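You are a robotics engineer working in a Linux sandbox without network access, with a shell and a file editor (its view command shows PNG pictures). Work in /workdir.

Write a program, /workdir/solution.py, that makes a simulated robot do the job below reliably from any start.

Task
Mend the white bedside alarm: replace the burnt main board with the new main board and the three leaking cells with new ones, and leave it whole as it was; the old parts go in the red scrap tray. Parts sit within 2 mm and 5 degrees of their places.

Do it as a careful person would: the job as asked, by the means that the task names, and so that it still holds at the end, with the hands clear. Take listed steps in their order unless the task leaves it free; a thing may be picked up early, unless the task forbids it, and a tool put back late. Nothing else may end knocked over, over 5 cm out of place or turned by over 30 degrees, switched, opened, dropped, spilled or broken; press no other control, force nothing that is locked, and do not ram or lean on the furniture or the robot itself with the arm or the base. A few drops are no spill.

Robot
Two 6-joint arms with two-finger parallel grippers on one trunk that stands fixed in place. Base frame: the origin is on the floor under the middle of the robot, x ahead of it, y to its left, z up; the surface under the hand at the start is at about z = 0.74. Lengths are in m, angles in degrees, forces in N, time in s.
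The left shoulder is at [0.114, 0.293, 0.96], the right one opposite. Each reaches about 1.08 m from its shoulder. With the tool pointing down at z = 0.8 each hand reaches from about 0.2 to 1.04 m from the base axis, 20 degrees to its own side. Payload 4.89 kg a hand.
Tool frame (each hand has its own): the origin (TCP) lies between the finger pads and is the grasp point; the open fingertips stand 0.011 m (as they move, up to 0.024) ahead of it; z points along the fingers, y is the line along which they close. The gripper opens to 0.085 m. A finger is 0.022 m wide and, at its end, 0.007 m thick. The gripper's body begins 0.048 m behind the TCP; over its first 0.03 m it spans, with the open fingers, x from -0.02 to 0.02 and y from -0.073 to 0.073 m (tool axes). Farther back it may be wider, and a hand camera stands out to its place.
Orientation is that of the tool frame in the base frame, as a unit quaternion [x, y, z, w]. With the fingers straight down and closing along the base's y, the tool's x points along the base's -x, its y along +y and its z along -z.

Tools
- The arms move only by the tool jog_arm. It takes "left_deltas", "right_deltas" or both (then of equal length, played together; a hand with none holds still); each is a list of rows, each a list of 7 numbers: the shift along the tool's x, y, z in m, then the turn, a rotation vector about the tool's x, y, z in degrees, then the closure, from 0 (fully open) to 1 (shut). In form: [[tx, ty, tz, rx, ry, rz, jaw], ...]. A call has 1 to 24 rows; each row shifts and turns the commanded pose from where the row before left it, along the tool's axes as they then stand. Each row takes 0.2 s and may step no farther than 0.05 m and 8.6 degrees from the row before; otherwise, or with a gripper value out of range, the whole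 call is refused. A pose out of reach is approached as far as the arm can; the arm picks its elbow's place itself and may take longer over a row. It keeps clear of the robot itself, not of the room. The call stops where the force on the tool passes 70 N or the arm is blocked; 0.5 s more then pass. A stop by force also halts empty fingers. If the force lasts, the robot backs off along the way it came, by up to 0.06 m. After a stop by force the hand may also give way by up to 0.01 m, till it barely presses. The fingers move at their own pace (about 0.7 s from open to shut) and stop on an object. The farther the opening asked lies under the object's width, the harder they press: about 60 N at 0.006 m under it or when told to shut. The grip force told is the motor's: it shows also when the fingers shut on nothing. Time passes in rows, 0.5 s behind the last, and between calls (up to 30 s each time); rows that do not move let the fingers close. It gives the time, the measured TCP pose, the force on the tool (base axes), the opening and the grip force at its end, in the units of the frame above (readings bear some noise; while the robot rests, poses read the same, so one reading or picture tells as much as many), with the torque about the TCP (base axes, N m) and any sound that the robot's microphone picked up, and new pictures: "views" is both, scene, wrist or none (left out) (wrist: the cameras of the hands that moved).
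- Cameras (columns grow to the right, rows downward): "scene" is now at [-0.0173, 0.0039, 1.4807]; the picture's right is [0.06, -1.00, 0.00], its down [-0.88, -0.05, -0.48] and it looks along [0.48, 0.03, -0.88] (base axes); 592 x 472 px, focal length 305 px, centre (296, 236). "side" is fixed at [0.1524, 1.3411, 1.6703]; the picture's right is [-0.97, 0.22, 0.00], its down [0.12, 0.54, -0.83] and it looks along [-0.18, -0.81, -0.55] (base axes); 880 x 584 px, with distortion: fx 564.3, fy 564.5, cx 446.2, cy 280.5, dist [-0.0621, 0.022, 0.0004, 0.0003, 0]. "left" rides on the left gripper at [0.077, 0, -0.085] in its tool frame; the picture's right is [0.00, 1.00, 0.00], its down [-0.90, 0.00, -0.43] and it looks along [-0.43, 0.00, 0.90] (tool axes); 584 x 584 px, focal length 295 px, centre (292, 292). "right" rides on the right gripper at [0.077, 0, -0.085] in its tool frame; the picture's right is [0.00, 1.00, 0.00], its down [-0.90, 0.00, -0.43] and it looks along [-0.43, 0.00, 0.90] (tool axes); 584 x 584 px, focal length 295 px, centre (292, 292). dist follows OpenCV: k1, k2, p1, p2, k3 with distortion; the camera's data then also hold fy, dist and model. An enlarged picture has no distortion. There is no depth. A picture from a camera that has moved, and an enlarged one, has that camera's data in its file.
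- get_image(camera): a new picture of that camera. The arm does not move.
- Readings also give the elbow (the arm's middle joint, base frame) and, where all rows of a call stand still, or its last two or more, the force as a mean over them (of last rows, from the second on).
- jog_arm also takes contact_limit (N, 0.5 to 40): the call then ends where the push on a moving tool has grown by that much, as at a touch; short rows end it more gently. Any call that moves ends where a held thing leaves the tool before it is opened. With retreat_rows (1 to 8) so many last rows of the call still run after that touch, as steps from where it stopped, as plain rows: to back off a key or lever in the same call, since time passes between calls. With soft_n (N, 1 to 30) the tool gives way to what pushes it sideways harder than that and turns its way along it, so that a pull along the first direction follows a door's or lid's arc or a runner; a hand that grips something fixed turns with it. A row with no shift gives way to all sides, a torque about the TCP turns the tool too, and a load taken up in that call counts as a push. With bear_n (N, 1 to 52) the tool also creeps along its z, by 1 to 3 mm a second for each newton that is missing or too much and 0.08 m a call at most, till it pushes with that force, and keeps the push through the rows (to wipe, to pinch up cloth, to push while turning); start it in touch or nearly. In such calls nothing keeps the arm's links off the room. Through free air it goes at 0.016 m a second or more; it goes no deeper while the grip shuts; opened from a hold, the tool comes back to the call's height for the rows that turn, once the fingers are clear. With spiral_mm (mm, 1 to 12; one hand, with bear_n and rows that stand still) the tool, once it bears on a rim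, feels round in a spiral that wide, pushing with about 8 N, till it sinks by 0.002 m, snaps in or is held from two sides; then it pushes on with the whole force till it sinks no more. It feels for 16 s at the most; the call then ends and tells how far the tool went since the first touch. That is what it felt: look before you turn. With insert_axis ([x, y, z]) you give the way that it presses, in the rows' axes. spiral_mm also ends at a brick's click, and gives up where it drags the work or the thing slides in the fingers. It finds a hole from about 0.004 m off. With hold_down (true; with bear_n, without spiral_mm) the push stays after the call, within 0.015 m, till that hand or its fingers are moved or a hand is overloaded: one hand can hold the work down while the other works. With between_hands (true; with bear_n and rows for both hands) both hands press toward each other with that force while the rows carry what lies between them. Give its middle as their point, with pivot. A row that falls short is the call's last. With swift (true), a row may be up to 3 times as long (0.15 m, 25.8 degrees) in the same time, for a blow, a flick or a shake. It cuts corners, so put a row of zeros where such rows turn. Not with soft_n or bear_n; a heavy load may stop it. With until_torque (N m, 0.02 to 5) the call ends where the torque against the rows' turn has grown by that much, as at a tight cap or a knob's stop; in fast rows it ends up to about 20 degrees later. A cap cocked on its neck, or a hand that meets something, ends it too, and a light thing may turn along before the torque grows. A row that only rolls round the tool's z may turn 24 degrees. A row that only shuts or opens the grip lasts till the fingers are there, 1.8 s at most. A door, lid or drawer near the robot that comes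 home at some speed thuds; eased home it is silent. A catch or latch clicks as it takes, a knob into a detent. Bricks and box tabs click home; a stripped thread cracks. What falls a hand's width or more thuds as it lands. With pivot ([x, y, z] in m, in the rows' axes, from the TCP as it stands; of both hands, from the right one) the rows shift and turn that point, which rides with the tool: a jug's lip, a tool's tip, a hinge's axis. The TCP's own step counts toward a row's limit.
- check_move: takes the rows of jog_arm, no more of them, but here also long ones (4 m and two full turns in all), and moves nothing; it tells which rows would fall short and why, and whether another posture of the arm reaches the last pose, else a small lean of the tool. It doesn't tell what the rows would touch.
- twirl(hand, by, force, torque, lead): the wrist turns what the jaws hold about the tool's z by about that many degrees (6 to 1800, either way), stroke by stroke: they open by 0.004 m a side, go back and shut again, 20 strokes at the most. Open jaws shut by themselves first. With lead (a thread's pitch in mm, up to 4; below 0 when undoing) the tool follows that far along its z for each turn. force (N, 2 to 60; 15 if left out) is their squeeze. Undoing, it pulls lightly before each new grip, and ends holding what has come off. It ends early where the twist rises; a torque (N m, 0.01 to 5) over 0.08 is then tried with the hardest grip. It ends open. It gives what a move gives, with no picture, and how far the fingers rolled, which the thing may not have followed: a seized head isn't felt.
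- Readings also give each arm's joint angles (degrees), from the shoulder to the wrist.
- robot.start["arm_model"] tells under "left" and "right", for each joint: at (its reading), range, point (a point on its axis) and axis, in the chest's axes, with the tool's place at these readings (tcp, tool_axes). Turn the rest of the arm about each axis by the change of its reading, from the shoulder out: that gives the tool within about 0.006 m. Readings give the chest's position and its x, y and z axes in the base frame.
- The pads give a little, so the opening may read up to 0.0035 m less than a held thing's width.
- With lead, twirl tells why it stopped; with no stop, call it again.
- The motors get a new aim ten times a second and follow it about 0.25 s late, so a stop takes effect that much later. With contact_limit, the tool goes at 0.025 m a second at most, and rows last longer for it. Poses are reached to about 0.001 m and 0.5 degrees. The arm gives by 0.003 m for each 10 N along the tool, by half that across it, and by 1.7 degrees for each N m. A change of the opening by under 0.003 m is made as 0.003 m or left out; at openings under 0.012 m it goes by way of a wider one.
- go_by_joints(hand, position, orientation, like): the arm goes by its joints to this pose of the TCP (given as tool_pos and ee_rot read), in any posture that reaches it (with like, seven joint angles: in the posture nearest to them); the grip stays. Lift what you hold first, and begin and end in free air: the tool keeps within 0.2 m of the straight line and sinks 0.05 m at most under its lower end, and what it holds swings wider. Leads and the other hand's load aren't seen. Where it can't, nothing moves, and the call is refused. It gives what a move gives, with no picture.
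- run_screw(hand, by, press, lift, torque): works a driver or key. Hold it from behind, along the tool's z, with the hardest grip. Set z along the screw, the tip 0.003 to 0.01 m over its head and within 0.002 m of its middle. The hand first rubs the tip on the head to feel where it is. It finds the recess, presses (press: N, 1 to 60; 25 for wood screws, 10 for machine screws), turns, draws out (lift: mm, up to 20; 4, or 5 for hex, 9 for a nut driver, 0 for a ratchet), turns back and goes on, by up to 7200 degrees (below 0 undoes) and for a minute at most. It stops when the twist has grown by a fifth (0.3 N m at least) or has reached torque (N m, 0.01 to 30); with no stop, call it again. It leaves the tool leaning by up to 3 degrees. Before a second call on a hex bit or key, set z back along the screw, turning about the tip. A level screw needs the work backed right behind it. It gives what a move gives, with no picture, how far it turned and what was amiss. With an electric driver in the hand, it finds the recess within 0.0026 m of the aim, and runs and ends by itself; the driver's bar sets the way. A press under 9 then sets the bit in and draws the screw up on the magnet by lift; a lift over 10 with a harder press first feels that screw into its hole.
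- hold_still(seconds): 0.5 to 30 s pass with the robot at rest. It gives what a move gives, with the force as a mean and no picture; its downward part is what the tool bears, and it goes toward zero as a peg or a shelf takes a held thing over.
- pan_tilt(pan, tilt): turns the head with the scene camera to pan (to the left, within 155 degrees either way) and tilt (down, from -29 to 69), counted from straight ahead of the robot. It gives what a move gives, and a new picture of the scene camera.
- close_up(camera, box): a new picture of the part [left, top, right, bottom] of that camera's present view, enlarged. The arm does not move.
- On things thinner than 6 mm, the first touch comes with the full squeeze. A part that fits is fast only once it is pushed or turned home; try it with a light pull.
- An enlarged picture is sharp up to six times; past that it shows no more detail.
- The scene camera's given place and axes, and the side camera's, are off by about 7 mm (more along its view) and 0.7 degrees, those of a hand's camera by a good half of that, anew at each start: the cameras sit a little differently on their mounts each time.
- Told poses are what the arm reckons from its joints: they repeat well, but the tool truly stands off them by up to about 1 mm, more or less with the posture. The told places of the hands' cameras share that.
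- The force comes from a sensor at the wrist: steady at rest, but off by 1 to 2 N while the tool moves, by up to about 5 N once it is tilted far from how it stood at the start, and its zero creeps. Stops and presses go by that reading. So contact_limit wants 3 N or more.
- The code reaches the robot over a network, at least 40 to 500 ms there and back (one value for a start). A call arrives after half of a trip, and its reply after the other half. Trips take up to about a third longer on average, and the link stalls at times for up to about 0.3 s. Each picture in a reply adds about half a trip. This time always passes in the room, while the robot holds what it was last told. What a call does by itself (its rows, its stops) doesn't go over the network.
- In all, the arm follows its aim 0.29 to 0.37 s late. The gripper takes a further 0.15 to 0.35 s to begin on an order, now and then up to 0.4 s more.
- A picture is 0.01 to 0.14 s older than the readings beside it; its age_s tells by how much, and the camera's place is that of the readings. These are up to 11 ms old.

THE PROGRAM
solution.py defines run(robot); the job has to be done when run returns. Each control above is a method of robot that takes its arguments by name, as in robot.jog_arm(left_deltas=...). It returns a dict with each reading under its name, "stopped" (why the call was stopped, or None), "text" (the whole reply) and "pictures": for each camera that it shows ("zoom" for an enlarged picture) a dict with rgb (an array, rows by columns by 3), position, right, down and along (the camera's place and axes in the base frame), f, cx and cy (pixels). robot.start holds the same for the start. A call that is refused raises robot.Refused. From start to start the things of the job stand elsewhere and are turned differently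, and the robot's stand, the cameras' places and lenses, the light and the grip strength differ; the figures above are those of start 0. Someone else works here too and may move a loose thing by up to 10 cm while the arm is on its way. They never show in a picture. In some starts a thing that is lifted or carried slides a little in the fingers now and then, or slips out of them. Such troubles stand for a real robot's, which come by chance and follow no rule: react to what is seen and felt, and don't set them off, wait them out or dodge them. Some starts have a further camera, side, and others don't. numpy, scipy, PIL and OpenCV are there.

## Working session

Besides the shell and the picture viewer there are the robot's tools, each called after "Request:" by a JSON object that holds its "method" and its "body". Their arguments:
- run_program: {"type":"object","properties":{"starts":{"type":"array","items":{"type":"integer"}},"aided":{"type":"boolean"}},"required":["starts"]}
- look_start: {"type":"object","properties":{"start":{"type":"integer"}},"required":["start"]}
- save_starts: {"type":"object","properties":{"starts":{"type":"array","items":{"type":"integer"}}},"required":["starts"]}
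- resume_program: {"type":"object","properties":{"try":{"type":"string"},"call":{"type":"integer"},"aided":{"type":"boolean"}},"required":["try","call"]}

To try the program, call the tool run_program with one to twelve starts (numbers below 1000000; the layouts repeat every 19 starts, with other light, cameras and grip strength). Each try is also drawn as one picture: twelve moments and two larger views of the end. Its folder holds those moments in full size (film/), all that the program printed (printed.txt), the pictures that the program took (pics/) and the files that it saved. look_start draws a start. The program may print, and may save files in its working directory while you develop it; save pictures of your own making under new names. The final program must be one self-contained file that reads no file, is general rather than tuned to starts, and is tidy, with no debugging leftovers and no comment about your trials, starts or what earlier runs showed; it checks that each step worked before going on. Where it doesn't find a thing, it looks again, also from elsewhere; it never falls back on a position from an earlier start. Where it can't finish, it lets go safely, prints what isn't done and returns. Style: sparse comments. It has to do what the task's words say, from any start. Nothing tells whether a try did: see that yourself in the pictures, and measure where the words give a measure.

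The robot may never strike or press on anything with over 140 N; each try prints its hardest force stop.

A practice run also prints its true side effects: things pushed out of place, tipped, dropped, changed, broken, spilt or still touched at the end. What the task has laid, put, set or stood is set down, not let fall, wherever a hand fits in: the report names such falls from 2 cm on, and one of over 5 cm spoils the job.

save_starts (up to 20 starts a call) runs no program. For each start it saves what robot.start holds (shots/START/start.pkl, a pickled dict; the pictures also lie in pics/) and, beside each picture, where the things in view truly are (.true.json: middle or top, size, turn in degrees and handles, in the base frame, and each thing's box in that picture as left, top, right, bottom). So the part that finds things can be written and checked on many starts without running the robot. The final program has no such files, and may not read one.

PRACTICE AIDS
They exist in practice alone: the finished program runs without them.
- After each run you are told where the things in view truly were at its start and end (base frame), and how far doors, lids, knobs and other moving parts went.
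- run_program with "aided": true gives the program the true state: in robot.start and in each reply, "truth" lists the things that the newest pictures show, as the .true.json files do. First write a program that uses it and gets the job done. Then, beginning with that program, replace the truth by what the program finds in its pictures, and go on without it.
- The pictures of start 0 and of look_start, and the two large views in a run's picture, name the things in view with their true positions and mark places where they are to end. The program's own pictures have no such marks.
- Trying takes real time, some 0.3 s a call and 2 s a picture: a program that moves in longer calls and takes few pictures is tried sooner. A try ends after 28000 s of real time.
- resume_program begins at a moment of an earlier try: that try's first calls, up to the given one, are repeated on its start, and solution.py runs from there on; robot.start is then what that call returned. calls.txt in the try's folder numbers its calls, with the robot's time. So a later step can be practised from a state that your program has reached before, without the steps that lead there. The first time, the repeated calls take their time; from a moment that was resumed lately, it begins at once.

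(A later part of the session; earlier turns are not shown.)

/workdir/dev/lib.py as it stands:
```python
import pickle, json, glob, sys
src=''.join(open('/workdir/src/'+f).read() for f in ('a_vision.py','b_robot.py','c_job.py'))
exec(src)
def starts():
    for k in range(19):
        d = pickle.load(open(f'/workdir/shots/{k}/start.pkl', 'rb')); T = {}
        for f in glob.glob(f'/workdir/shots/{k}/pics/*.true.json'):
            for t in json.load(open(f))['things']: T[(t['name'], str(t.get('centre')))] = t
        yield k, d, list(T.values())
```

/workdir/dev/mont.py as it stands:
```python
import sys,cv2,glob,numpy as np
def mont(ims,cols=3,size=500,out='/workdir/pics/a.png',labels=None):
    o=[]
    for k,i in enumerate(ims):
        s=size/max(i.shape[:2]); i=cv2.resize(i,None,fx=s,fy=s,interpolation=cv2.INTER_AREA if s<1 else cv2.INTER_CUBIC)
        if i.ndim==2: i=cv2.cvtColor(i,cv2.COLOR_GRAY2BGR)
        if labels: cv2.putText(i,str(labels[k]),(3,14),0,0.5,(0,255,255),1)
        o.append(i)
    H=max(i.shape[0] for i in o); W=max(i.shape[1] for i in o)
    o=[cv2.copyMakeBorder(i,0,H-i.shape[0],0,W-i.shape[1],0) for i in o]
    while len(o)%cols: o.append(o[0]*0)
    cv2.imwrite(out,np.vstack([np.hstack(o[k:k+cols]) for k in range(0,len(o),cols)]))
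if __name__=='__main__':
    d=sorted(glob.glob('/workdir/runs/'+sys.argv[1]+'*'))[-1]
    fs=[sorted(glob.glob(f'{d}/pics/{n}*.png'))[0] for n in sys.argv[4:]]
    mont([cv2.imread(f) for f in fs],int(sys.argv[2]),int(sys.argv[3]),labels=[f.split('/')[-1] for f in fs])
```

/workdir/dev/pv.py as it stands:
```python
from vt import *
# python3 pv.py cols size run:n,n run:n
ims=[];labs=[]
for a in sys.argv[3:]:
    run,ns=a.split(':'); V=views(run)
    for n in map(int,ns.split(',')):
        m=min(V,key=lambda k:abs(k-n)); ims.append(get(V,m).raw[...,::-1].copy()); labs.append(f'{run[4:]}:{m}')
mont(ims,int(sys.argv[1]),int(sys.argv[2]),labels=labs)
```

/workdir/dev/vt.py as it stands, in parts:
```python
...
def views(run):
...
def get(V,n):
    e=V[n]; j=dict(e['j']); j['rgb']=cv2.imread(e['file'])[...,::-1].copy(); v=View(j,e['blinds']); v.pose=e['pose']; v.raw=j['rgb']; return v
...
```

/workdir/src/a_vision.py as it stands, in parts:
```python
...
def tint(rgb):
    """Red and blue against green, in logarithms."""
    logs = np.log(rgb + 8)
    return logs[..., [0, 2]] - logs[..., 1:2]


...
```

```bash
cd /workdir && sed -n 1,358p src/a_vision.py
```

```text
"""Mends the bedside alarm: new main board, new cells, old parts into the scrap tray.

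The left hand holds the clock, the right hand does the work. Every part is measured by
fitting its edges to a hand-camera picture just before it is gripped or put in.
Lengths are in metres and angles in degrees; poses are 4 x 4 matrices in the base frame.
"""
import copy
from functools import partial

import cv2
import numpy as np
from numpy.linalg import inv, norm
from scipy.spatial.transform import Rotation


# Geometry

def frame(x=0.0, y=0.0, z=0.0, yaw=0.0, pitch=0.0, roll=0.0):
    pose = np.eye(4)
    pose[:3, :3] = Rotation.from_euler('ZYX', [yaw, pitch, roll], degrees=True).as_matrix()
    pose[:3, 3] = x, y, z
    return pose


def nudge(step):
    """Pose of a shift and a rotation vector in radians."""
    pose = np.eye(4)
    pose[:3, :3] = cv2.Rodrigues(np.array(step[3:], float))[0]
    pose[:3, 3] = step[:3]
    return pose


def apply(pose, points):
    return np.asarray(points, float) @ pose[:3, :3].T + pose[:3, 3]


def wrap(angle):
    return (angle + 180) % 360 - 180


def heading(pose):
    return np.degrees(np.arctan2(pose[1, 0], pose[0, 0]))


def apart(a, b):
    """Distance and angle between two poses."""
    turn = Rotation.from_matrix(a[:3, :3].T @ b[:3, :3]).magnitude()
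    return norm(a[:3, 3] - b[:3, 3]), np.degrees(turn)


def raised(pose, by):
    return frame(z=by) @ pose


def at_height(pose, z):
    return raised(pose, z - pose[2, 3])


def levelled(pose):
    return frame(*pose[:3, 3], heading(pose))


def depth(pose, box, points):
    """How far inside a box points lie, seen from above; below 0 outside it."""
    local = apply(inv(levelled(pose)), points)[..., :2]
    return np.minimum(local - box[0, :2], box[1, :2] - local).min(-1)


def raster(xs, ys, zs):
    return np.stack(np.meshgrid(xs, ys, zs, indexing='ij'), -1).astype(float)


def lattice(xs, ys, zs=0.0):
    return raster(xs, ys, zs).reshape(-1, 3)


def patch(x0, x1, y0, y1, z=0.0, step=0.005):
    return lattice(np.linspace(x0, x1, int((x1 - x0) / step) + 2),
                   np.linspace(y0, y1, int((y1 - y0) / step) + 2), z)


# Shapes. An edge sample is a row of point, tangent and the side it is seen from.

def edge(a, b, seen_from=(0, 0, 1), step=0.004):
    a, b = np.array(a, float), np.array(b, float)
    count = max(1, int(norm(b - a) / step))
    points = a + np.outer((np.arange(count) + 0.5) / count, b - a)
    return np.hstack([points, np.tile([*(b - a) / norm(b - a), *seen_from], (count, 1))])


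def rectangle(length, width, z, x=0.0, y=0.0, corner=0.001, walls=False, step=0.004):
    """Edges of a level rectangle; with walls, each is seen only from outside its wall."""
    a, b, sides = length / 2, width / 2, []
    for s in (-1, 1):
        sides.append(edge((x - a + corner, y + s * b, z), (x + a - corner, y + s * b, z),
                          (0, s, 0) if walls else (0, 0, 1), step))
        sides.append(edge((x + s * a, y - b + corner, z), (x + s * a, y + b - corner, z),
                          (s, 0, 0) if walls else (0, 0, 1), step))
    return np.vstack(sides)


def placed(pose, samples):
    turn = pose[:3, :3].T
    return np.hstack([apply(pose, samples[:, :3]), samples[:, 3:6] @ turn, samples[:, 6:] @ turn])


def border(length, width, z, step=0.01):
    return rectangle(length, width, z, step=step)[:, :3]


class Shape:
    """A part's edges and colours in its own frame, whose origin is under its middle."""

    def __init__(self, size, edges, colours):
        self.box = np.array([[-0.5, -0.5, 0], [0.5, 0.5, 1]]) * size
        self.samples = np.vstack(edges)
        self.colours = colours

    def edges(self, eye):
        sight = eye - self.samples[:, :3]
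        facing = np.sum(sight * self.samples[:, 6:], 1) / norm(sight, axis=1)
        return self.samples[facing > 0.08]


class Cylinder:
    """A cell, with the origin in its middle and x pointing to its minus end."""

    RADIUS, MINUS, BAND, PLUS = 0.00525, 0.0211, -0.0102, -0.0213

    def __init__(self, colours):
        self.box = np.array([[-1], [1]]) * [0.02225, self.RADIUS, self.RADIUS]
        self.colours = colours

    def edges(self, eye):
        middle = np.arctan2(eye[2], eye[1])
        half = np.arccos(min(1.0, self.RADIUS / norm(eye[1:])))
        out = []
        for angle in (middle - half, middle + half):
            y, z = self.RADIUS * np.cos(angle), self.RADIUS * np.sin(angle)
            out.append(edge((self.PLUS + 0.001, y, z), (self.MINUS - 0.001, y, z), step=0.0025))
        for x, count in ((self.MINUS, 5), (self.BAND, 7), (self.PLUS, 3)):
            for angle in middle + np.linspace(-0.6, 0.6, count):
                c, s = np.cos(angle), np.sin(angle)
                out.append([[x, self.RADIUS * c, self.RADIUS * s, 0, -s, c, 0, c, s]])
        return np.vstack(out)


# The clock lies on its face; its x runs from the grille to the far end, its y to the snooze bar.
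SHELL_SEAT = frame(z=0.010)
LID_SEAT = frame(0.014, 0, 0.026)
BOARD_SEAT = frame(-0.0224, 0, 0.011)
CELL_SEATS = [frame(x, -0.0005, 0.033, yaw=-90) for x in (0.038, 0.014, -0.010)]
MAT_THICKNESS = 0.011

SHELL_EDGES = np.vstack(
    [rectangle(0.15, 0.07, 0.016)]
    + [edge((x, -0.014, 0.016), (x, 0.014, 0.016), step=0.009)
       for slot in range(6) for x in -0.06125 + 0.00436 * slot + np.array([-0.001, 0.001])])
MARK_EDGES = np.vstack(
    [edge((x - 0.003, y, 0.016), (x + 0.003, y, 0.016), step=0.003)
     for x in (0.038, 0.014, -0.010) for y in (-0.00985, -0.00855)])
LID_EDGES = np.vstack([rectangle(0.075, 0.055, 0.015), rectangle(0.075, 0.055, 0, walls=True)])
CASE_FOOT = rectangle(0.15, 0.07, 0, walls=True, step=0.008)
BUZZER = frame(0.002, 0.002, 0.0105)
BOARD_EDGES = np.vstack(
    [rectangle(0.046, 0.034, 0.0016, corner=0.002, step=0.0025),
     rectangle(0.046, 0.034, 0, corner=0.002, walls=True),
     rectangle(0.022, 0.004, 0.004, y=-0.013, step=0.003)]
    + [placed(BUZZER @ frame(yaw=yaw), edge((0.006, -0.001, 0), (0.006, 0.001, 0)))
       for yaw in range(0, 360, 20)])
BOARD_PATCH = border(0.040, 0.028, 0.0016, 0.005)


def housing(z):
    return [('plain', border(0.142, 0.062, z)), ('ground', border(0.17, 0.09, 0))]


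CLOSED_CLOCK = Shape((0.15, 0.07, 0.041), [placed(SHELL_SEAT, SHELL_EDGES), CASE_FOOT,
                                           placed(LID_SEAT, LID_EDGES)], housing(0.026))
OPEN_BAY = Shape((0.15, 0.07, 0.038), [placed(SHELL_SEAT, SHELL_EDGES), CASE_FOOT], housing(0.026))
CASE = Shape((0.15, 0.07, 0.016),
             [rectangle(0.1503, 0.0702, 0.014), rectangle(0.147, 0.0669, 0.014, step=0.008),
              rectangle(0.124, 0.0498, 0.0056), edge((-0.027, 0.039, 0.010), (0.027, 0.039, 0.010))],
             housing(0.014))
SHELL = Shape((0.15, 0.07, 0.016), [SHELL_EDGES, MARK_EDGES], housing(0.016))
LID = Shape((0.075, 0.055, 0.015), [LID_EDGES],
            [('plain', border(0.065, 0.045, 0.015)), ('ground', border(0.095, 0.075, 0))])
NEW_BOARD = Shape((0.046, 0.034, 0.010), [BOARD_EDGES], [('green', BOARD_PATCH)])
OLD_BOARD = Shape((0.046, 0.034, 0.010), [BOARD_EDGES], [('dull', BOARD_PATCH)])
NEW_CELL = Cylinder([('blue', patch(-0.008, 0.019, -0.003, 0.003, 0, 0.004)),
                     ('pale', patch(-0.019, -0.014, -0.002, 0.002, 0, 0.002))])
OLD_CELL = Cylinder([('warm', patch(-0.008, -0.003, -0.002, 0.002, 0.004, 0.002)),
                     ('dull', patch(-0.02, -0.012, -0.003, 0.003, 0.004, 0.002))])
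TRAY = Shape((0.17, 0.12, 0.026), [rectangle(0.17, 0.12, 0.024, corner=0.012, step=0.008)],
             [('red', border(0.16, 0.11, 0.024)), ('ground', border(0.19, 0.14, 0.024))])
MAT = Shape((0.64, 0.32, 0), [rectangle(0.638, 0.318, 0, step=0.02)],
            [('mat', border(0.62, 0.30, 0, 0.03)), ('plain', border(0.66, 0.34, 0, 0.03))])


# Pictures

MAT_TINT = np.array([-0.31, 0.14])
CONTRAST = np.array([[1 / 3, 1 / 3, 1 / 3], [1, 0, -1], [-0.5, 1, -0.5]], np.float32).T


def tint(rgb):
    """Red and blue against green, in logarithms."""
    logs = np.log(rgb + 8)
    return logs[..., [0, 2]] - logs[..., 1:2]


def colour_shares(tints):
    """How far each pixel is of each colour, from 0 to 1."""
    def ramp(value, low, high):
        return np.clip((value - low) / (high - low), 0, 1)

    r, b = tints[..., 0], tints[..., 1]
    blue = ramp(b, 0.28, 0.48) * ramp(-r, -0.2, 0)
    green = ramp(-r, 0.02, 0.15) * ramp(-b, 0.05, 0.2)
    red = ramp(r, 0.25, 0.45)
    cool = ramp(b - r, 0.18, 0.34)
    return {'blue': blue, 'green': green, 'red': red,
            'mat': cool * (1 - blue) * (1 - green),
            'plain': (1 - cool) * (1 - red) * (1 - green),
            'pale': 1 - cool,
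            'ground': (1 - red) * (0.7 + 0.3 * cool),
            'dull': (1 - cool) * (1 - red),
            'warm': ramp(r - b, 0.2, 0.45)}


class View:
    """A picture with its camera's pose and the boxes that may hide things in it."""

    def __init__(self, picture, blinds=()):
        self.pose = np.eye(4)
        axes = np.array([picture['right'], picture['down'], picture['along']]).T
        self.pose[:3, :3] = Rotation.from_matrix(axes).as_matrix()
        self.pose[:3, 3] = picture['position']
        self.f = picture['f']
        self.centre = np.array([picture['cx'], picture['cy']]) - 0.5
        self.rgb = cv2.GaussianBlur(picture['rgb'].astype(np.float32), (0, 0), 0.9)
        self.blinds = list(blinds)
        tints = tint(self.rgb[::6, ::6]).reshape(-1, 2)
        on_mat = np.abs(tints[:, 1] - tints[:, 0] - 0.52) < 0.3
        self.cast = np.median(tints[on_mat], 0) - MAT_TINT if on_mat.mean() > 0.08 else np.zeros(2)

    def remounted(self, mount):
        other = copy.copy(self)
        other.pose = self.pose @ mount
        return other

    def without(self, blinds):
        other = copy.copy(self)
        other.blinds = self.blinds + blinds
        return other

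    def pixels(self, points, mount=np.eye(4)):
        local = apply(inv(self.pose @ mount), points)
        scale = self.f / np.maximum(local[..., 2], 1e-3)
        return self.centre + local[..., :2] * scale[..., None], scale

    def shows(self, points):
        pixels = self.pixels(points)[0]
        shown = np.all((pixels > 2) & (pixels < np.array(self.rgb.shape[1::-1]) - 3), -1)
        for pose, (low, high) in self.blinds:
            into = inv(pose)
            eye = apply(into, self.pose[:3, 3])
            ray = apply(into, points) - eye + 1e-9
            a, b = (low - eye) / ray, (high - eye) / ray
            enter, leave = np.minimum(a, b).max(-1), np.maximum(a, b).min(-1)
            shown &= (enter > leave) | (enter > 1) | (leave < 0)
        return shown

    def window(self, points):
        """The part of the picture that holds these points, as left, top, right, bottom."""
        pixels, size = self.pixels(points)[0], np.array(self.rgb.shape[1::-1])
        low = np.clip(pixels.min(0), 0, size - 50)
        return [int(v) for v in (*low, *np.clip(pixels.max(0), low + 50, size))]

    def sample(self, pixels, blur=0.0):
        rgb = cv2.GaussianBlur(self.rgb, (0, 0), blur) if blur > 0.7 else self.rgb
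        return cv2.remap(rgb, pixels.astype(np.float32), None, cv2.INTER_LINEAR,
                         borderMode=cv2.BORDER_REPLICATE)


def find_edges(view, samples, reach):
    """For each sample: the nearby image edge as a pixel and a normal, and its strength."""
    pixels, scale = view.pixels(samples[:, :3])
    along = view.pixels(samples[:, :3] + 0.0012 * samples[:, 3:6])[0] - pixels
    normal = along[:, ::-1] * [1, -1] / (norm(along, axis=1)[:, None] + 1e-9)
    span = max(2, int(np.ceil(reach * np.median(scale))))
    offsets = np.arange(-span - 2, span + 3)
    line = pixels[:, None] + offsets[:, None] * normal[:, None]
    profile = np.mean([view.sample(line + t * along[:, None]) for t in np.linspace(-1, 1, 5)], 0)
    slope = norm((profile[:, 2:] - profile[:, :-2]) @ CONTRAST, axis=2)
    slope /= profile.mean((1, 2))[:, None] + 15
    before, middle, after = slope[:, :-2], slope[:, 1:-1], slope[:, 2:]
    peaks = np.where((middle >= before) & (middle > after), middle, 0)
    best = np.argmax(np.sqrt(peaks) * np.exp(-(offsets[2:-2] / span) ** 2), 1)
    pick = np.arange(len(best)), best
    bend = np.maximum(2 * middle[pick] - before[pick] - after[pick], 1e-6)
    shift = best - span + np.clip(0.5 * (after[pick] - before[pick]) / bend, -0.5, 0.5)
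    return pixels + shift[:, None] * normal, normal, peaks[pick]


def spread(x=0.0, y=0.0, z=0.0, roll=0.0, pitch=0.0, yaw=0.0):
    return np.array([x, y, z, *np.radians([roll, pitch, yaw])])


LEVEL = spread(x=0.02, y=0.02, yaw=10)


def fit(shape, views, pose, free=LEVEL, free_mount=spread(), reach=0.003):
    """Fits a shape to pictures. Gives its pose, the share of its visible edges that were
    found (those along it count as much as those across), and the correction of the mount."""
    sigma = np.concatenate([free, free_mount])
    loose = np.flatnonzero(sigma)
    state, share = np.zeros(12), 0.0
    for window in np.geomspace(reach, 0.0008, 6):
        now, mount = pose @ nudge(state[:6]), nudge(state[6:])
        found = []
        for view in views:
            seen = view.remounted(mount)
            samples = shape.edges(apply(inv(now), seen.pose[:3, 3]))
            samples = samples[seen.shows(apply(now, samples[:, :3]))]
            if len(samples) >= 8:
                found.append((view, samples, *find_edges(seen, placed(now, samples), window)))
        if not found:
            return pose, 0.0, np.eye(4)

        def misses(values):
            part, camera, out = pose @ nudge(values[:6]), nudge(values[6:]), []
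            for view, samples, target, normal, _ in found:
                pixels, scale = view.pixels(apply(part, samples[:, :3]), camera)
                out.append(np.sum((pixels - target) * normal, 1) / scale)
            return np.concatenate(out)

        trust = np.clip(np.concatenate([f[4] for f in found]) / 0.06, 0, 1) ** 2
        miss = misses(state)
        slopes = np.array([(misses(state + 1e-5 * np.eye(12)[i]) - miss) / 1e-5 for i in loose]).T
        step = np.zeros(len(loose))
        for scale in (window / 2, window / 3, window / 4, window / 4):
            weight = trust / (1 + ((miss + slopes @ step) / scale) ** 2) ** 2 / 0.0003 ** 2
            prior = sigma[loose] ** -2
            step = -np.linalg.solve(slopes.T * weight @ slopes + np.diag(prior),
                                    slopes.T * weight @ miss + prior * state[loose])
        state[loose] += step
        hits = (np.abs(miss + slopes @ step) < 0.0005) & (trust > 0.3)
        along = np.concatenate([np.abs(f[1][:, 3]) > 0.5 for f in found])
        share = np.mean([hits[group].sum() / max(group.sum(), 6) for group in (along, ~along)])
    return pose @ nudge(state[:6]), share, nudge(state[6:])


def best_fit(shape, views, guesses, *free, **options):
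    """The pose and share of the best fit from several guesses; the first wins a tie."""
    return max((fit(shape, views, guess, *free, **options)[:2] for guess in guesses), key=lambda f: f[1])
```

```bash
cd /workdir/dev && python3 pv.py 3 520 049_start118:321,322,323,325,341,343,384,387,391; cat vt.py
```

```text
import sys,json,glob,pickle
from lib import *
from mont import mont
def rundir(run): return sorted(glob.glob(f'/workdir/runs/{run}*'))[0]
def pic(run,n):
    f=sorted(glob.glob(f'{rundir(run)}/pics/{int(n):03d}_*.png'))[0]
    j=json.load(open(f[:-4]+'.json')); j['rgb']=cv2.imread(f)[...,::-1].copy(); return j
def views(run):
    d=rundir(run); V=pickle.load(open(d+'/views.pkl','rb')); fs=[f for f in sorted(glob.glob(d+'/pics/*.json')) if '000_' not in f and 'true' not in f]; out={}; i=0
    for n,name,pose,blinds,hp,held,truth in V:
        while i<len(fs):
            j=json.load(open(fs[i])); i+=1
            if norm(np.array(j['position'])-pose[:3,3])<0.02: break
        else: break
        out[n]=dict(file=fs[i-1][:-5]+'.png',j=j,pose=pose,blinds=blinds,hand=hp,held=held,truth=truth)
    return out
def get(V,n):
    e=V[n]; j=dict(e['j']); j['rgb']=cv2.imread(e['file'])[...,::-1].copy(); v=View(j,e['blinds']); v.pose=e['pose']; v.raw=j['rgb']; return v
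def ortho(v,T,z,x0,x1,y0,y1,res):
    X,Y=np.meshgrid(np.arange(x0,x1,res),np.arange(y1,y0,-res))
    return v.sample(v.pixels(apply(T,np.dstack([X,Y,X*0+z])))[0])
def ruled(v,T,z,x0,x1,y0,y1,res,g=0.01):
    im=ortho(v,T,z,x0,x1,y0,y1,res)[...,::-1].astype(np.uint8).copy()
    for x in np.arange(np.ceil(x0/g)*g,x1,g):
        c=int(round((x-x0)/res)); cv2.line(im,(c,0),(c,12),(0,0,255),1); cv2.putText(im,str(round(x*1e3)),(c+2,22),0,.35,(0,0,255))
        for y in np.arange(np.ceil(y0/g)*g,y1,g): cv2.circle(im,(c,int(round((y1-y)/res))),1,(255,0,255),-1)
    for y in np.arange(np.ceil(y0/g)*g,y1,g):
        r=int(round((y1-y)/res)); cv2.line(im,(0,r),(12,r),(0,0,255),1); cv2.putText(im,str(round(y*1e3)),(14,r+4),0,.35,(0,0,255))
    return im
def draw(v,S,T,col=(0,255,0),im=None,k=1):
    im=cv2.resize(v.rgb[...,::-1].astype(np.uint8),None,fx=k,fy=k,interpolation=cv2.INTER_CUBIC) if im is None else im
    s=placed(T,S.edges(apply(inv(T),v.pose[:3,3]))); vis=v.shows(s[:,:3])
    for p,ok in zip(v.pixels(s[:,:3])[0],vis): cv2.circle(im,tuple(np.round(((p+.5)*k-.5)*8).astype(int)),10,col if ok else (0,0,255),-1,cv2.LINE_AA,3)
    return im
```

View /workdir/pics/a.png

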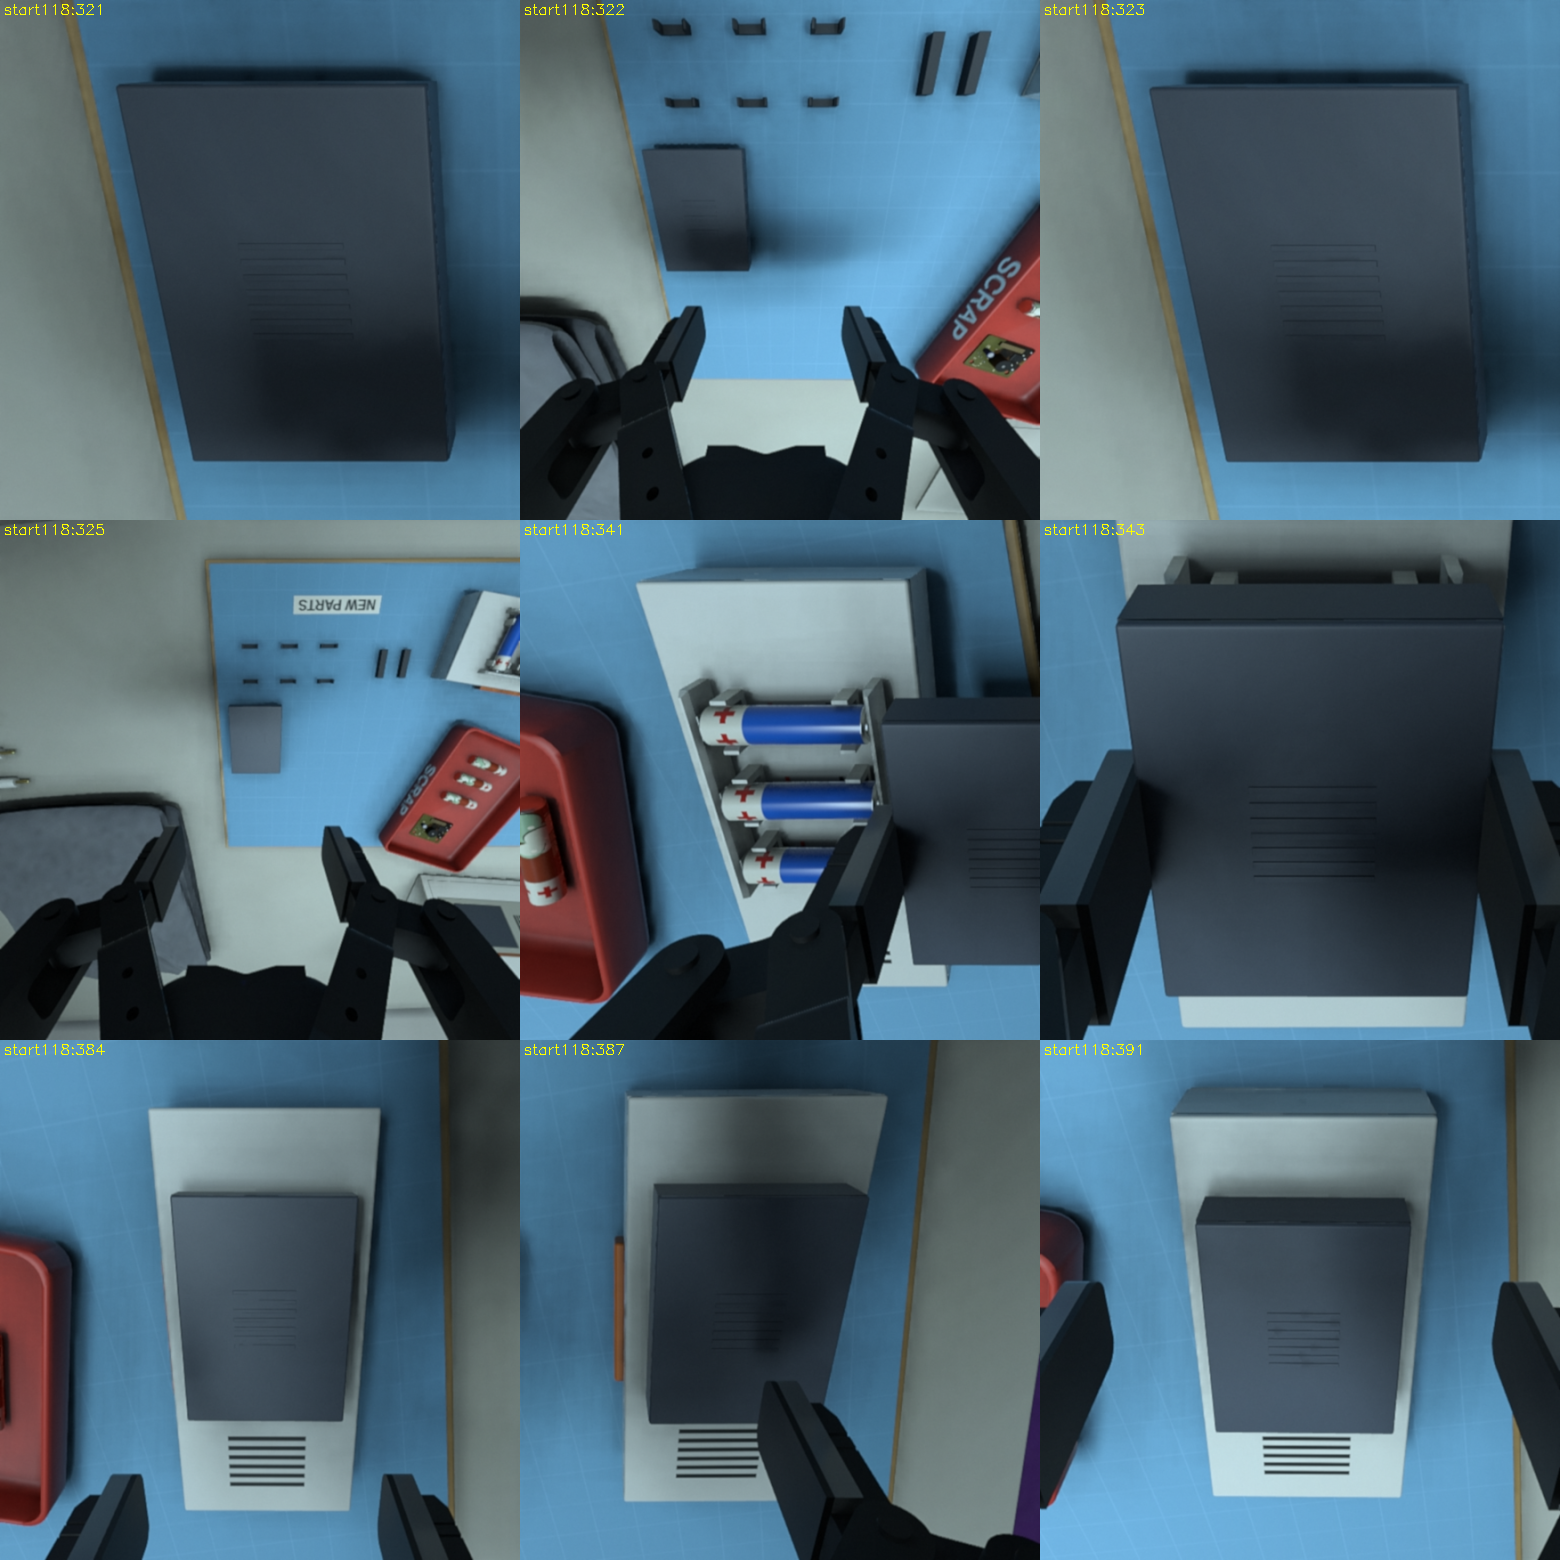

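```bash
cd /workdir && sed -n 371,453p src/a_vision.py; cd dev; cat lib.py; cat > cast.py <<'E'
from vt import *
for run in sys.argv[1:]:
    V=views(run); out=[]
    for n in V:
        v=get(V,n); t=tint(v.rgb[::6,::6]).reshape(-1,2); on=np.abs(t[:,1]-t[:,0]-0.52)<0.3
        out.append('%d:(%.2f %.2f|%.2f)'%(n,*v.cast,on.mean()))
    print(run,' '.join(out))
E
python3 cast.py 049_start118 049_start117
```

```text
class Plan:
    """The pictures redrawn from straight above, for one height."""

    def __init__(self, views, xs, ys, z):
        points = raster(xs, ys, z)[:, :, 0]
        self.known = np.zeros(points.shape[:2], bool)
        rgb = np.zeros(points.shape, np.float32)
        tints = np.zeros((*self.known.shape, 2), np.float32)
        for view in views:
            pixels, scale = view.pixels(points)
            fresh = view.shows(points) & ~self.known
            if fresh.any():
                rgb[fresh] = view.sample(pixels, 0.4 * (xs[1] - xs[0]) * np.median(scale[fresh]))[fresh]
                tints[fresh] = tint(rgb[fresh]) - view.cast
                self.known |= fresh
        self.colours = colour_shares(tints)
        self.grey = rgb.mean(2).astype(np.uint8)
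        dx, dy = np.gradient(rgb @ CONTRAST, axis=(0, 1))
        power = np.sum(dx * dx + dy * dy, 2) + (0.04 * (rgb.mean(2) + 15)) ** 2
        self.grain = np.sum(dx * dx - dy * dy, 2) / power, np.sum(2 * dx * dy, 2) / power
        self.known = cv2.erode(self.known.astype(np.uint8), np.ones((3, 3))) > 0
        self.layers = {}

    def obstacles(self):
        """Where the mat is covered, or darker than around, with a margin of two cells."""
        dark = self.grey + 8.0 < 0.75 * (cv2.medianBlur(self.grey, 15) + 8.0)
        return cv2.dilate((dark | (self.layer('mat') < 0.5)).astype(np.uint8), np.ones((5, 5))) > 0

    def layer(self, key):
        """Evidence for a colour, or for edges whose normal lies at key * 10 degrees."""
        if key not in self.layers:
            if isinstance(key, str):
                values = self.colours[key]
            else:
                angle = np.radians(20 * key)
                values = np.maximum(self.grain[0] * np.cos(angle) + self.grain[1] * np.sin(angle), 0)
            self.layers[key] = np.where(self.known, values, 0.4).astype(np.float32)
        return self.layers[key]


def search(shape, views, guess, radius, turn=180):
    """The best level pose of a shape within a radius and a turn of a guess, and its score."""
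    extent = norm(shape.box[1, :2])
    cell = np.clip(radius / 60, 0.0008, max(0.0016, extent / 40))
    pad, half = int(1.5 * extent / cell) + 3, int(radius / cell)
    ticks = np.arange(-half - pad, half + pad + 1) * cell
    xs, ys, side = guess[0, 3] + ticks, guess[1, 3] + ticks, 2 * half + 1
    plans = {}

    def evidence(points, keys):
        total = np.zeros((side, side), np.float32)
        for (x, y, z), key in zip(points, keys):
            level = round(z / 0.002)
            if level not in plans:
                plans[level] = Plan(views, xs, ys, guess[2, 3] + 0.002 * level)
            i, j = pad + round(x / cell), pad + round(y / cell)
            total += plans[level].layer(key)[i:i + side, j:j + side]
        return total / len(points)

    samples = shape.edges(np.array([0, 0, 10.0]))
    samples = samples[np.linspace(0, len(samples) - 1, min(90, len(samples))).astype(int)]
    step = np.degrees(1.5 * cell / extent)
    best = 0.0, guess
    for yaw in heading(guess) + np.linspace(-turn, turn, 2 * int(turn / step) + 3):
        turned = placed(frame(yaw=yaw), samples)
        normals = np.degrees(np.arctan2(turned[:, 3], -turned[:, 4]))
        score = evidence(turned[:, :3], np.round(normals / 10).astype(int) % 18)
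        for name, points in shape.colours:
            score *= evidence(apply(frame(yaw=yaw), points), [name] * len(points))
        i, j = np.unravel_index(np.argmax(score), score.shape)
        if score[i, j] > best[0]:
            best = score[i, j], frame(xs[pad + i], ys[pad + j], guess[2, 3], yaw)
    return best[1], best[0]


def shows_plus_signs(views, pose):
    """Whether a new cell at this pose has its red crosses on a white band at its plus end."""
    band = np.array([[x, Cylinder.RADIUS * np.sin(a), Cylinder.RADIUS * np.cos(a)]
                     for x in np.linspace(-0.0195, -0.012, 12) for a in np.linspace(-0.8, 0.8, 14)])
    tints = np.vstack([tint(view.sample(view.pixels(apply(pose, band))[0][None])[0]) - view.cast
                       for view in views])
    redness = tints[:, 0] - np.maximum(tints[:, 1], 0)
    return np.percentile(redness, 95) > 0.25 > np.percentile(redness, 25)
import pickle, json, glob, sys
src=''.join(open('/workdir/src/'+f).read() for f in ('a_vision.py','b_robot.py','c_job.py'))
exec(src)
def starts():
    for k in range(19):
        d = pickle.load(open(f'/workdir/shots/{k}/start.pkl', 'rb')); T = {}
        for f in glob.glob(f'/workdir/shots/{k}/pics/*.true.json'):
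            for t in json.load(open(f))['things']: T[(t['name'], str(t.get('centre')))] = t
        yield k, d, list(T.values())
049_start118 8:(-0.15 0.08|0.60) 16:(-0.15 0.08|0.65) 18:(-0.16 0.08|0.61) 20:(-0.15 0.08|0.61) 22:(-0.15 0.08|0.62) 25:(-0.02 -0.00|0.49) 33:(-0.03 -0.00|0.47) 35:(-0.02 -0.00|0.50) 37:(-0.03 0.00|0.46) 39:(-0.02 -0.00|0.49) 42:(-0.14 0.08|0.71) 44:(-0.15 0.08|0.75) 55:(-0.03 -0.00|0.45) 63:(-0.15 0.07|0.69) 80:(-0.03 -0.00|0.45) 88:(-0.15 0.08|0.54) 98:(-0.15 0.09|0.46) 106:(-0.03 -0.00|0.46) 113:(-0.15 0.08|0.53) 123:(-0.15 0.09|0.45) 131:(-0.03 -0.00|0.46) 137:(-0.15 0.08|0.53) 148:(-0.15 0.09|0.46) 156:(-0.03 -0.00|0.46) 160:(-0.03 0.07|0.47) 181:(-0.03 -0.00|0.50) 188:(-0.15 0.08|0.53) 202:(-0.15 0.08|0.49) 210:(-0.17 0.09|0.88) 212:(-0.17 0.08|0.93) 218:(-0.16 0.08|0.58) 219:(-0.13 -0.07|0.54) 233:(-0.17 0.08|0.60) 235:(-0.16 0.08|0.53) 241:(-0.15 0.08|0.32) 243:(-0.14 0.08|0.37) 262:(-0.17 0.08|0.55) 264:(-0.17 0.08|0.58) 269:(-0.14 0.08|0.62) 270:(0.10 -0.03|0.40) 282:(-0.17 0.08|0.92) 284:(-0.17 0.08|0.92) 290:(-0.14 0.08|0.60) 291:(0.11 -0.03|0.41) 303:(-0.16 0.08|0.92) 305:(-0.17 0.08|0.92) 310:(-0.15 0.08|0.60) 311:(0.10 -0.03|0.43) 321:(0.08 0.03|0.75) 322:(-0.14 0.08|0.71) 323:(0.04 0.04|0.76) 325:(0.06 0.00|0.47) 327:(0.13 -0.04|0.39) 333:(-0.15 0.08|0.75) 335:(-0.15 0.08|0.89) 341:(-0.11 0.07|0.63) 343:(0.10 0.01|0.87) 348:(-0.12 0.07|0.63) 350:(0.10 0.01|0.87) 361:(-0.16 0.08|1.00) 363:(-0.14 0.08|1.00) 369:(-0.13 0.07|0.64) 371:(0.10 0.01|0.87) 384:(-0.15 0.08|0.64) 387:(-0.15 0.08|0.62) 388:(-0.14 0.08|0.69) 389:(-0.15 0.08|0.62) 391:(-0.15 0.08|0.78) 402:(-0.15 0.08|0.51)
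049_start117 8:(-0.04 0.06|0.67) 16:(-0.04 0.06|0.66) 18:(-0.04 0.07|0.67) 20:(-0.04 0.06|0.68) 22:(-0.04 0.06|0.69) 25:(-0.03 0.06|0.69) 33:(-0.03 0.06|0.66) 35:(-0.03 0.06|0.69) 37:(-0.03 0.07|0.66) 39:(-0.03 0.06|0.69) 42:(-0.03 0.07|0.52) 50:(-0.03 0.06|0.52) 70:(-0.03 0.07|0.52) 79:(-0.03 0.06|0.54) 85:(-0.03 0.06|0.33) 94:(-0.03 0.06|0.54) 101:(-0.03 0.06|0.32) 110:(-0.03 0.06|0.57) 120:(-0.03 0.06|0.32) 131:(-0.03 0.07|0.53) 135:(-0.04 0.06|0.49) 156:(-0.03 0.07|0.57) 167:(-0.03 0.06|0.63) 175:(-0.02 0.07|0.28) 186:(-0.04 0.06|0.92) 188:(-0.04 0.06|0.88) 194:(-0.03 0.06|0.63) 196:(-0.04 -0.11|0.31) 211:(-0.04 0.06|0.49) 213:(-0.03 0.06|0.50) 218:(-0.04 0.06|0.26) 220:(-0.04 0.06|0.40) 239:(-0.03 0.07|0.58) 241:(-0.04 0.07|0.64) 248:(-0.04 0.06|0.57) 249:(0.16 0.02|0.20) 259:(-0.03 0.07|0.82) 261:(-0.03 0.07|0.87) 267:(-0.03 0.07|0.82) 269:(-0.03 0.07|0.86) 287:(-0.04 0.07|0.89) 289:(-0.03 0.07|0.89) 294:(-0.04 0.07|0.90) 296:(-0.03 0.07|0.90) 309:(-0.04 0.07|0.89) 311:(-0.03 0.07|0.89) 316:(-0.04 0.07|0.89) 318:(-0.03 0.07|0.88) 330:(-0.04 0.07|0.89) 332:(-0.03 0.07|0.88) 337:(-0.04 0.07|0.89) 339:(-0.03 0.07|0.88) 351:(-0.04 0.07|0.89) 353:(-0.03 0.07|0.88) 358:(-0.04 0.07|0.89) 360:(-0.03 0.07|0.88) 372:(-0.04 0.07|0.89) 374:(-0.03 0.07|0.88) 379:(-0.04 0.07|0.89) 381:(-0.03 0.07|0.88) 395:(-0.04 0.07|0.89) 397:(-0.03 0.07|0.88) 402:(-0.04 0.07|0.89) 404:(-0.04 0.07|0.88) 416:(-0.04 0.07|0.89) 418:(-0.03 0.07|0.88) 423:(-0.04 0.07|0.89) 425:(-0.03 0.07|0.88) 437:(-0.04 0.07|0.89) 439:(-0.03 0.07|0.88) 444:(-0.04 0.07|0.89) 446:(-0.03 0.07|0.88) 458:(-0.04 0.07|0.89) 460:(-0.03 0.07|0.88) 465:(-0.04 0.07|0.89) 467:(-0.03 0.07|0.88) 484:(-0.04 0.07|0.89) 486:(-0.03 0.07|0.88) 491:(-0.04 0.07|0.89) 493:(-0.03 0.07|0.88) 505:(-0.04 0.07|0.89) 507:(-0.03 0.07|0.88) 512:(-0.04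 0.07|0.89) 514:(-0.03 0.07|0.88) 526:(-0.04 0.07|0.89) 528:(-0.03 0.07|0.88) 533:(-0.04 0.07|0.89) 535:(-0.03 0.07|0.88) 547:(-0.04 0.07|0.89) 549:(-0.03 0.07|0.88) 554:(-0.04 0.07|0.89) 556:(-0.03 0.07|0.88) 568:(-0.04 0.07|0.89) 570:(-0.03 0.07|0.88) 575:(-0.04 0.07|0.89) 577:(-0.03 0.07|0.88) 590:(-0.04 0.07|0.89) 592:(-0.03 0.07|0.88) 597:(-0.04 0.07|0.89) 599:(-0.03 0.07|0.88) 611:(-0.04 0.07|0.89) 613:(-0.03 0.07|0.88) 618:(-0.04 0.07|0.89) 620:(-0.03 0.07|0.88) 633:(-0.04 0.07|0.89) 635:(-0.03 0.07|0.88) 640:(-0.04 0.07|0.89) 642:(-0.03 0.07|0.88) 654:(-0.04 0.07|0.89) 656:(-0.03 0.07|0.88) 661:(-0.04 0.07|0.89) 663:(-0.03 0.07|0.88) 674:(-0.04 0.07|0.89) 676:(-0.03 0.07|0.88) 681:(-0.04 0.07|0.89) 683:(-0.03 0.07|0.88) 699:(-0.04 0.07|0.89) 701:(-0.03 0.07|0.88) 706:(-0.04 0.07|0.89) 708:(-0.03 0.07|0.88) 722:(-0.04 0.07|0.89) 724:(-0.03 0.07|0.88) 729:(-0.04 0.07|0.89) 731:(-0.03 0.07|0.88) 743:(-0.04 0.07|0.89) 745:(-0.03 0.07|0.88) 750:(-0.04 0.07|0.89) 752:(-0.03 0.07|0.88) 764:(-0.04 0.07|0.89) 766:(-0.03 0.07|0.88) 771:(-0.04 0.07|0.89) 773:(-0.03 0.07|0.88) 786:(-0.04 0.07|0.89) 788:(-0.03 0.07|0.88) 793:(-0.04 0.07|0.89) 795:(-0.03 0.07|0.88) 809:(-0.04 0.07|0.89) 811:(-0.03 0.07|0.88) 816:(-0.04 0.07|0.89) 818:(-0.03 0.07|0.88) 831:(-0.04 0.07|0.89) 833:(-0.03 0.07|0.88) 838:(-0.04 0.07|0.89) 840:(-0.03 0.07|0.88) 852:(-0.04 0.07|0.89) 854:(-0.03 0.07|0.88) 859:(-0.04 0.07|0.89) 861:(-0.03 0.07|0.88) 873:(-0.04 0.07|0.89) 875:(-0.03 0.07|0.88) 880:(-0.04 0.07|0.89) 882:(-0.03 0.07|0.88) 895:(-0.04 0.07|0.89) 897:(-0.03 0.07|0.88) 902:(-0.04 0.07|0.89) 904:(-0.03 0.07|0.88)
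```

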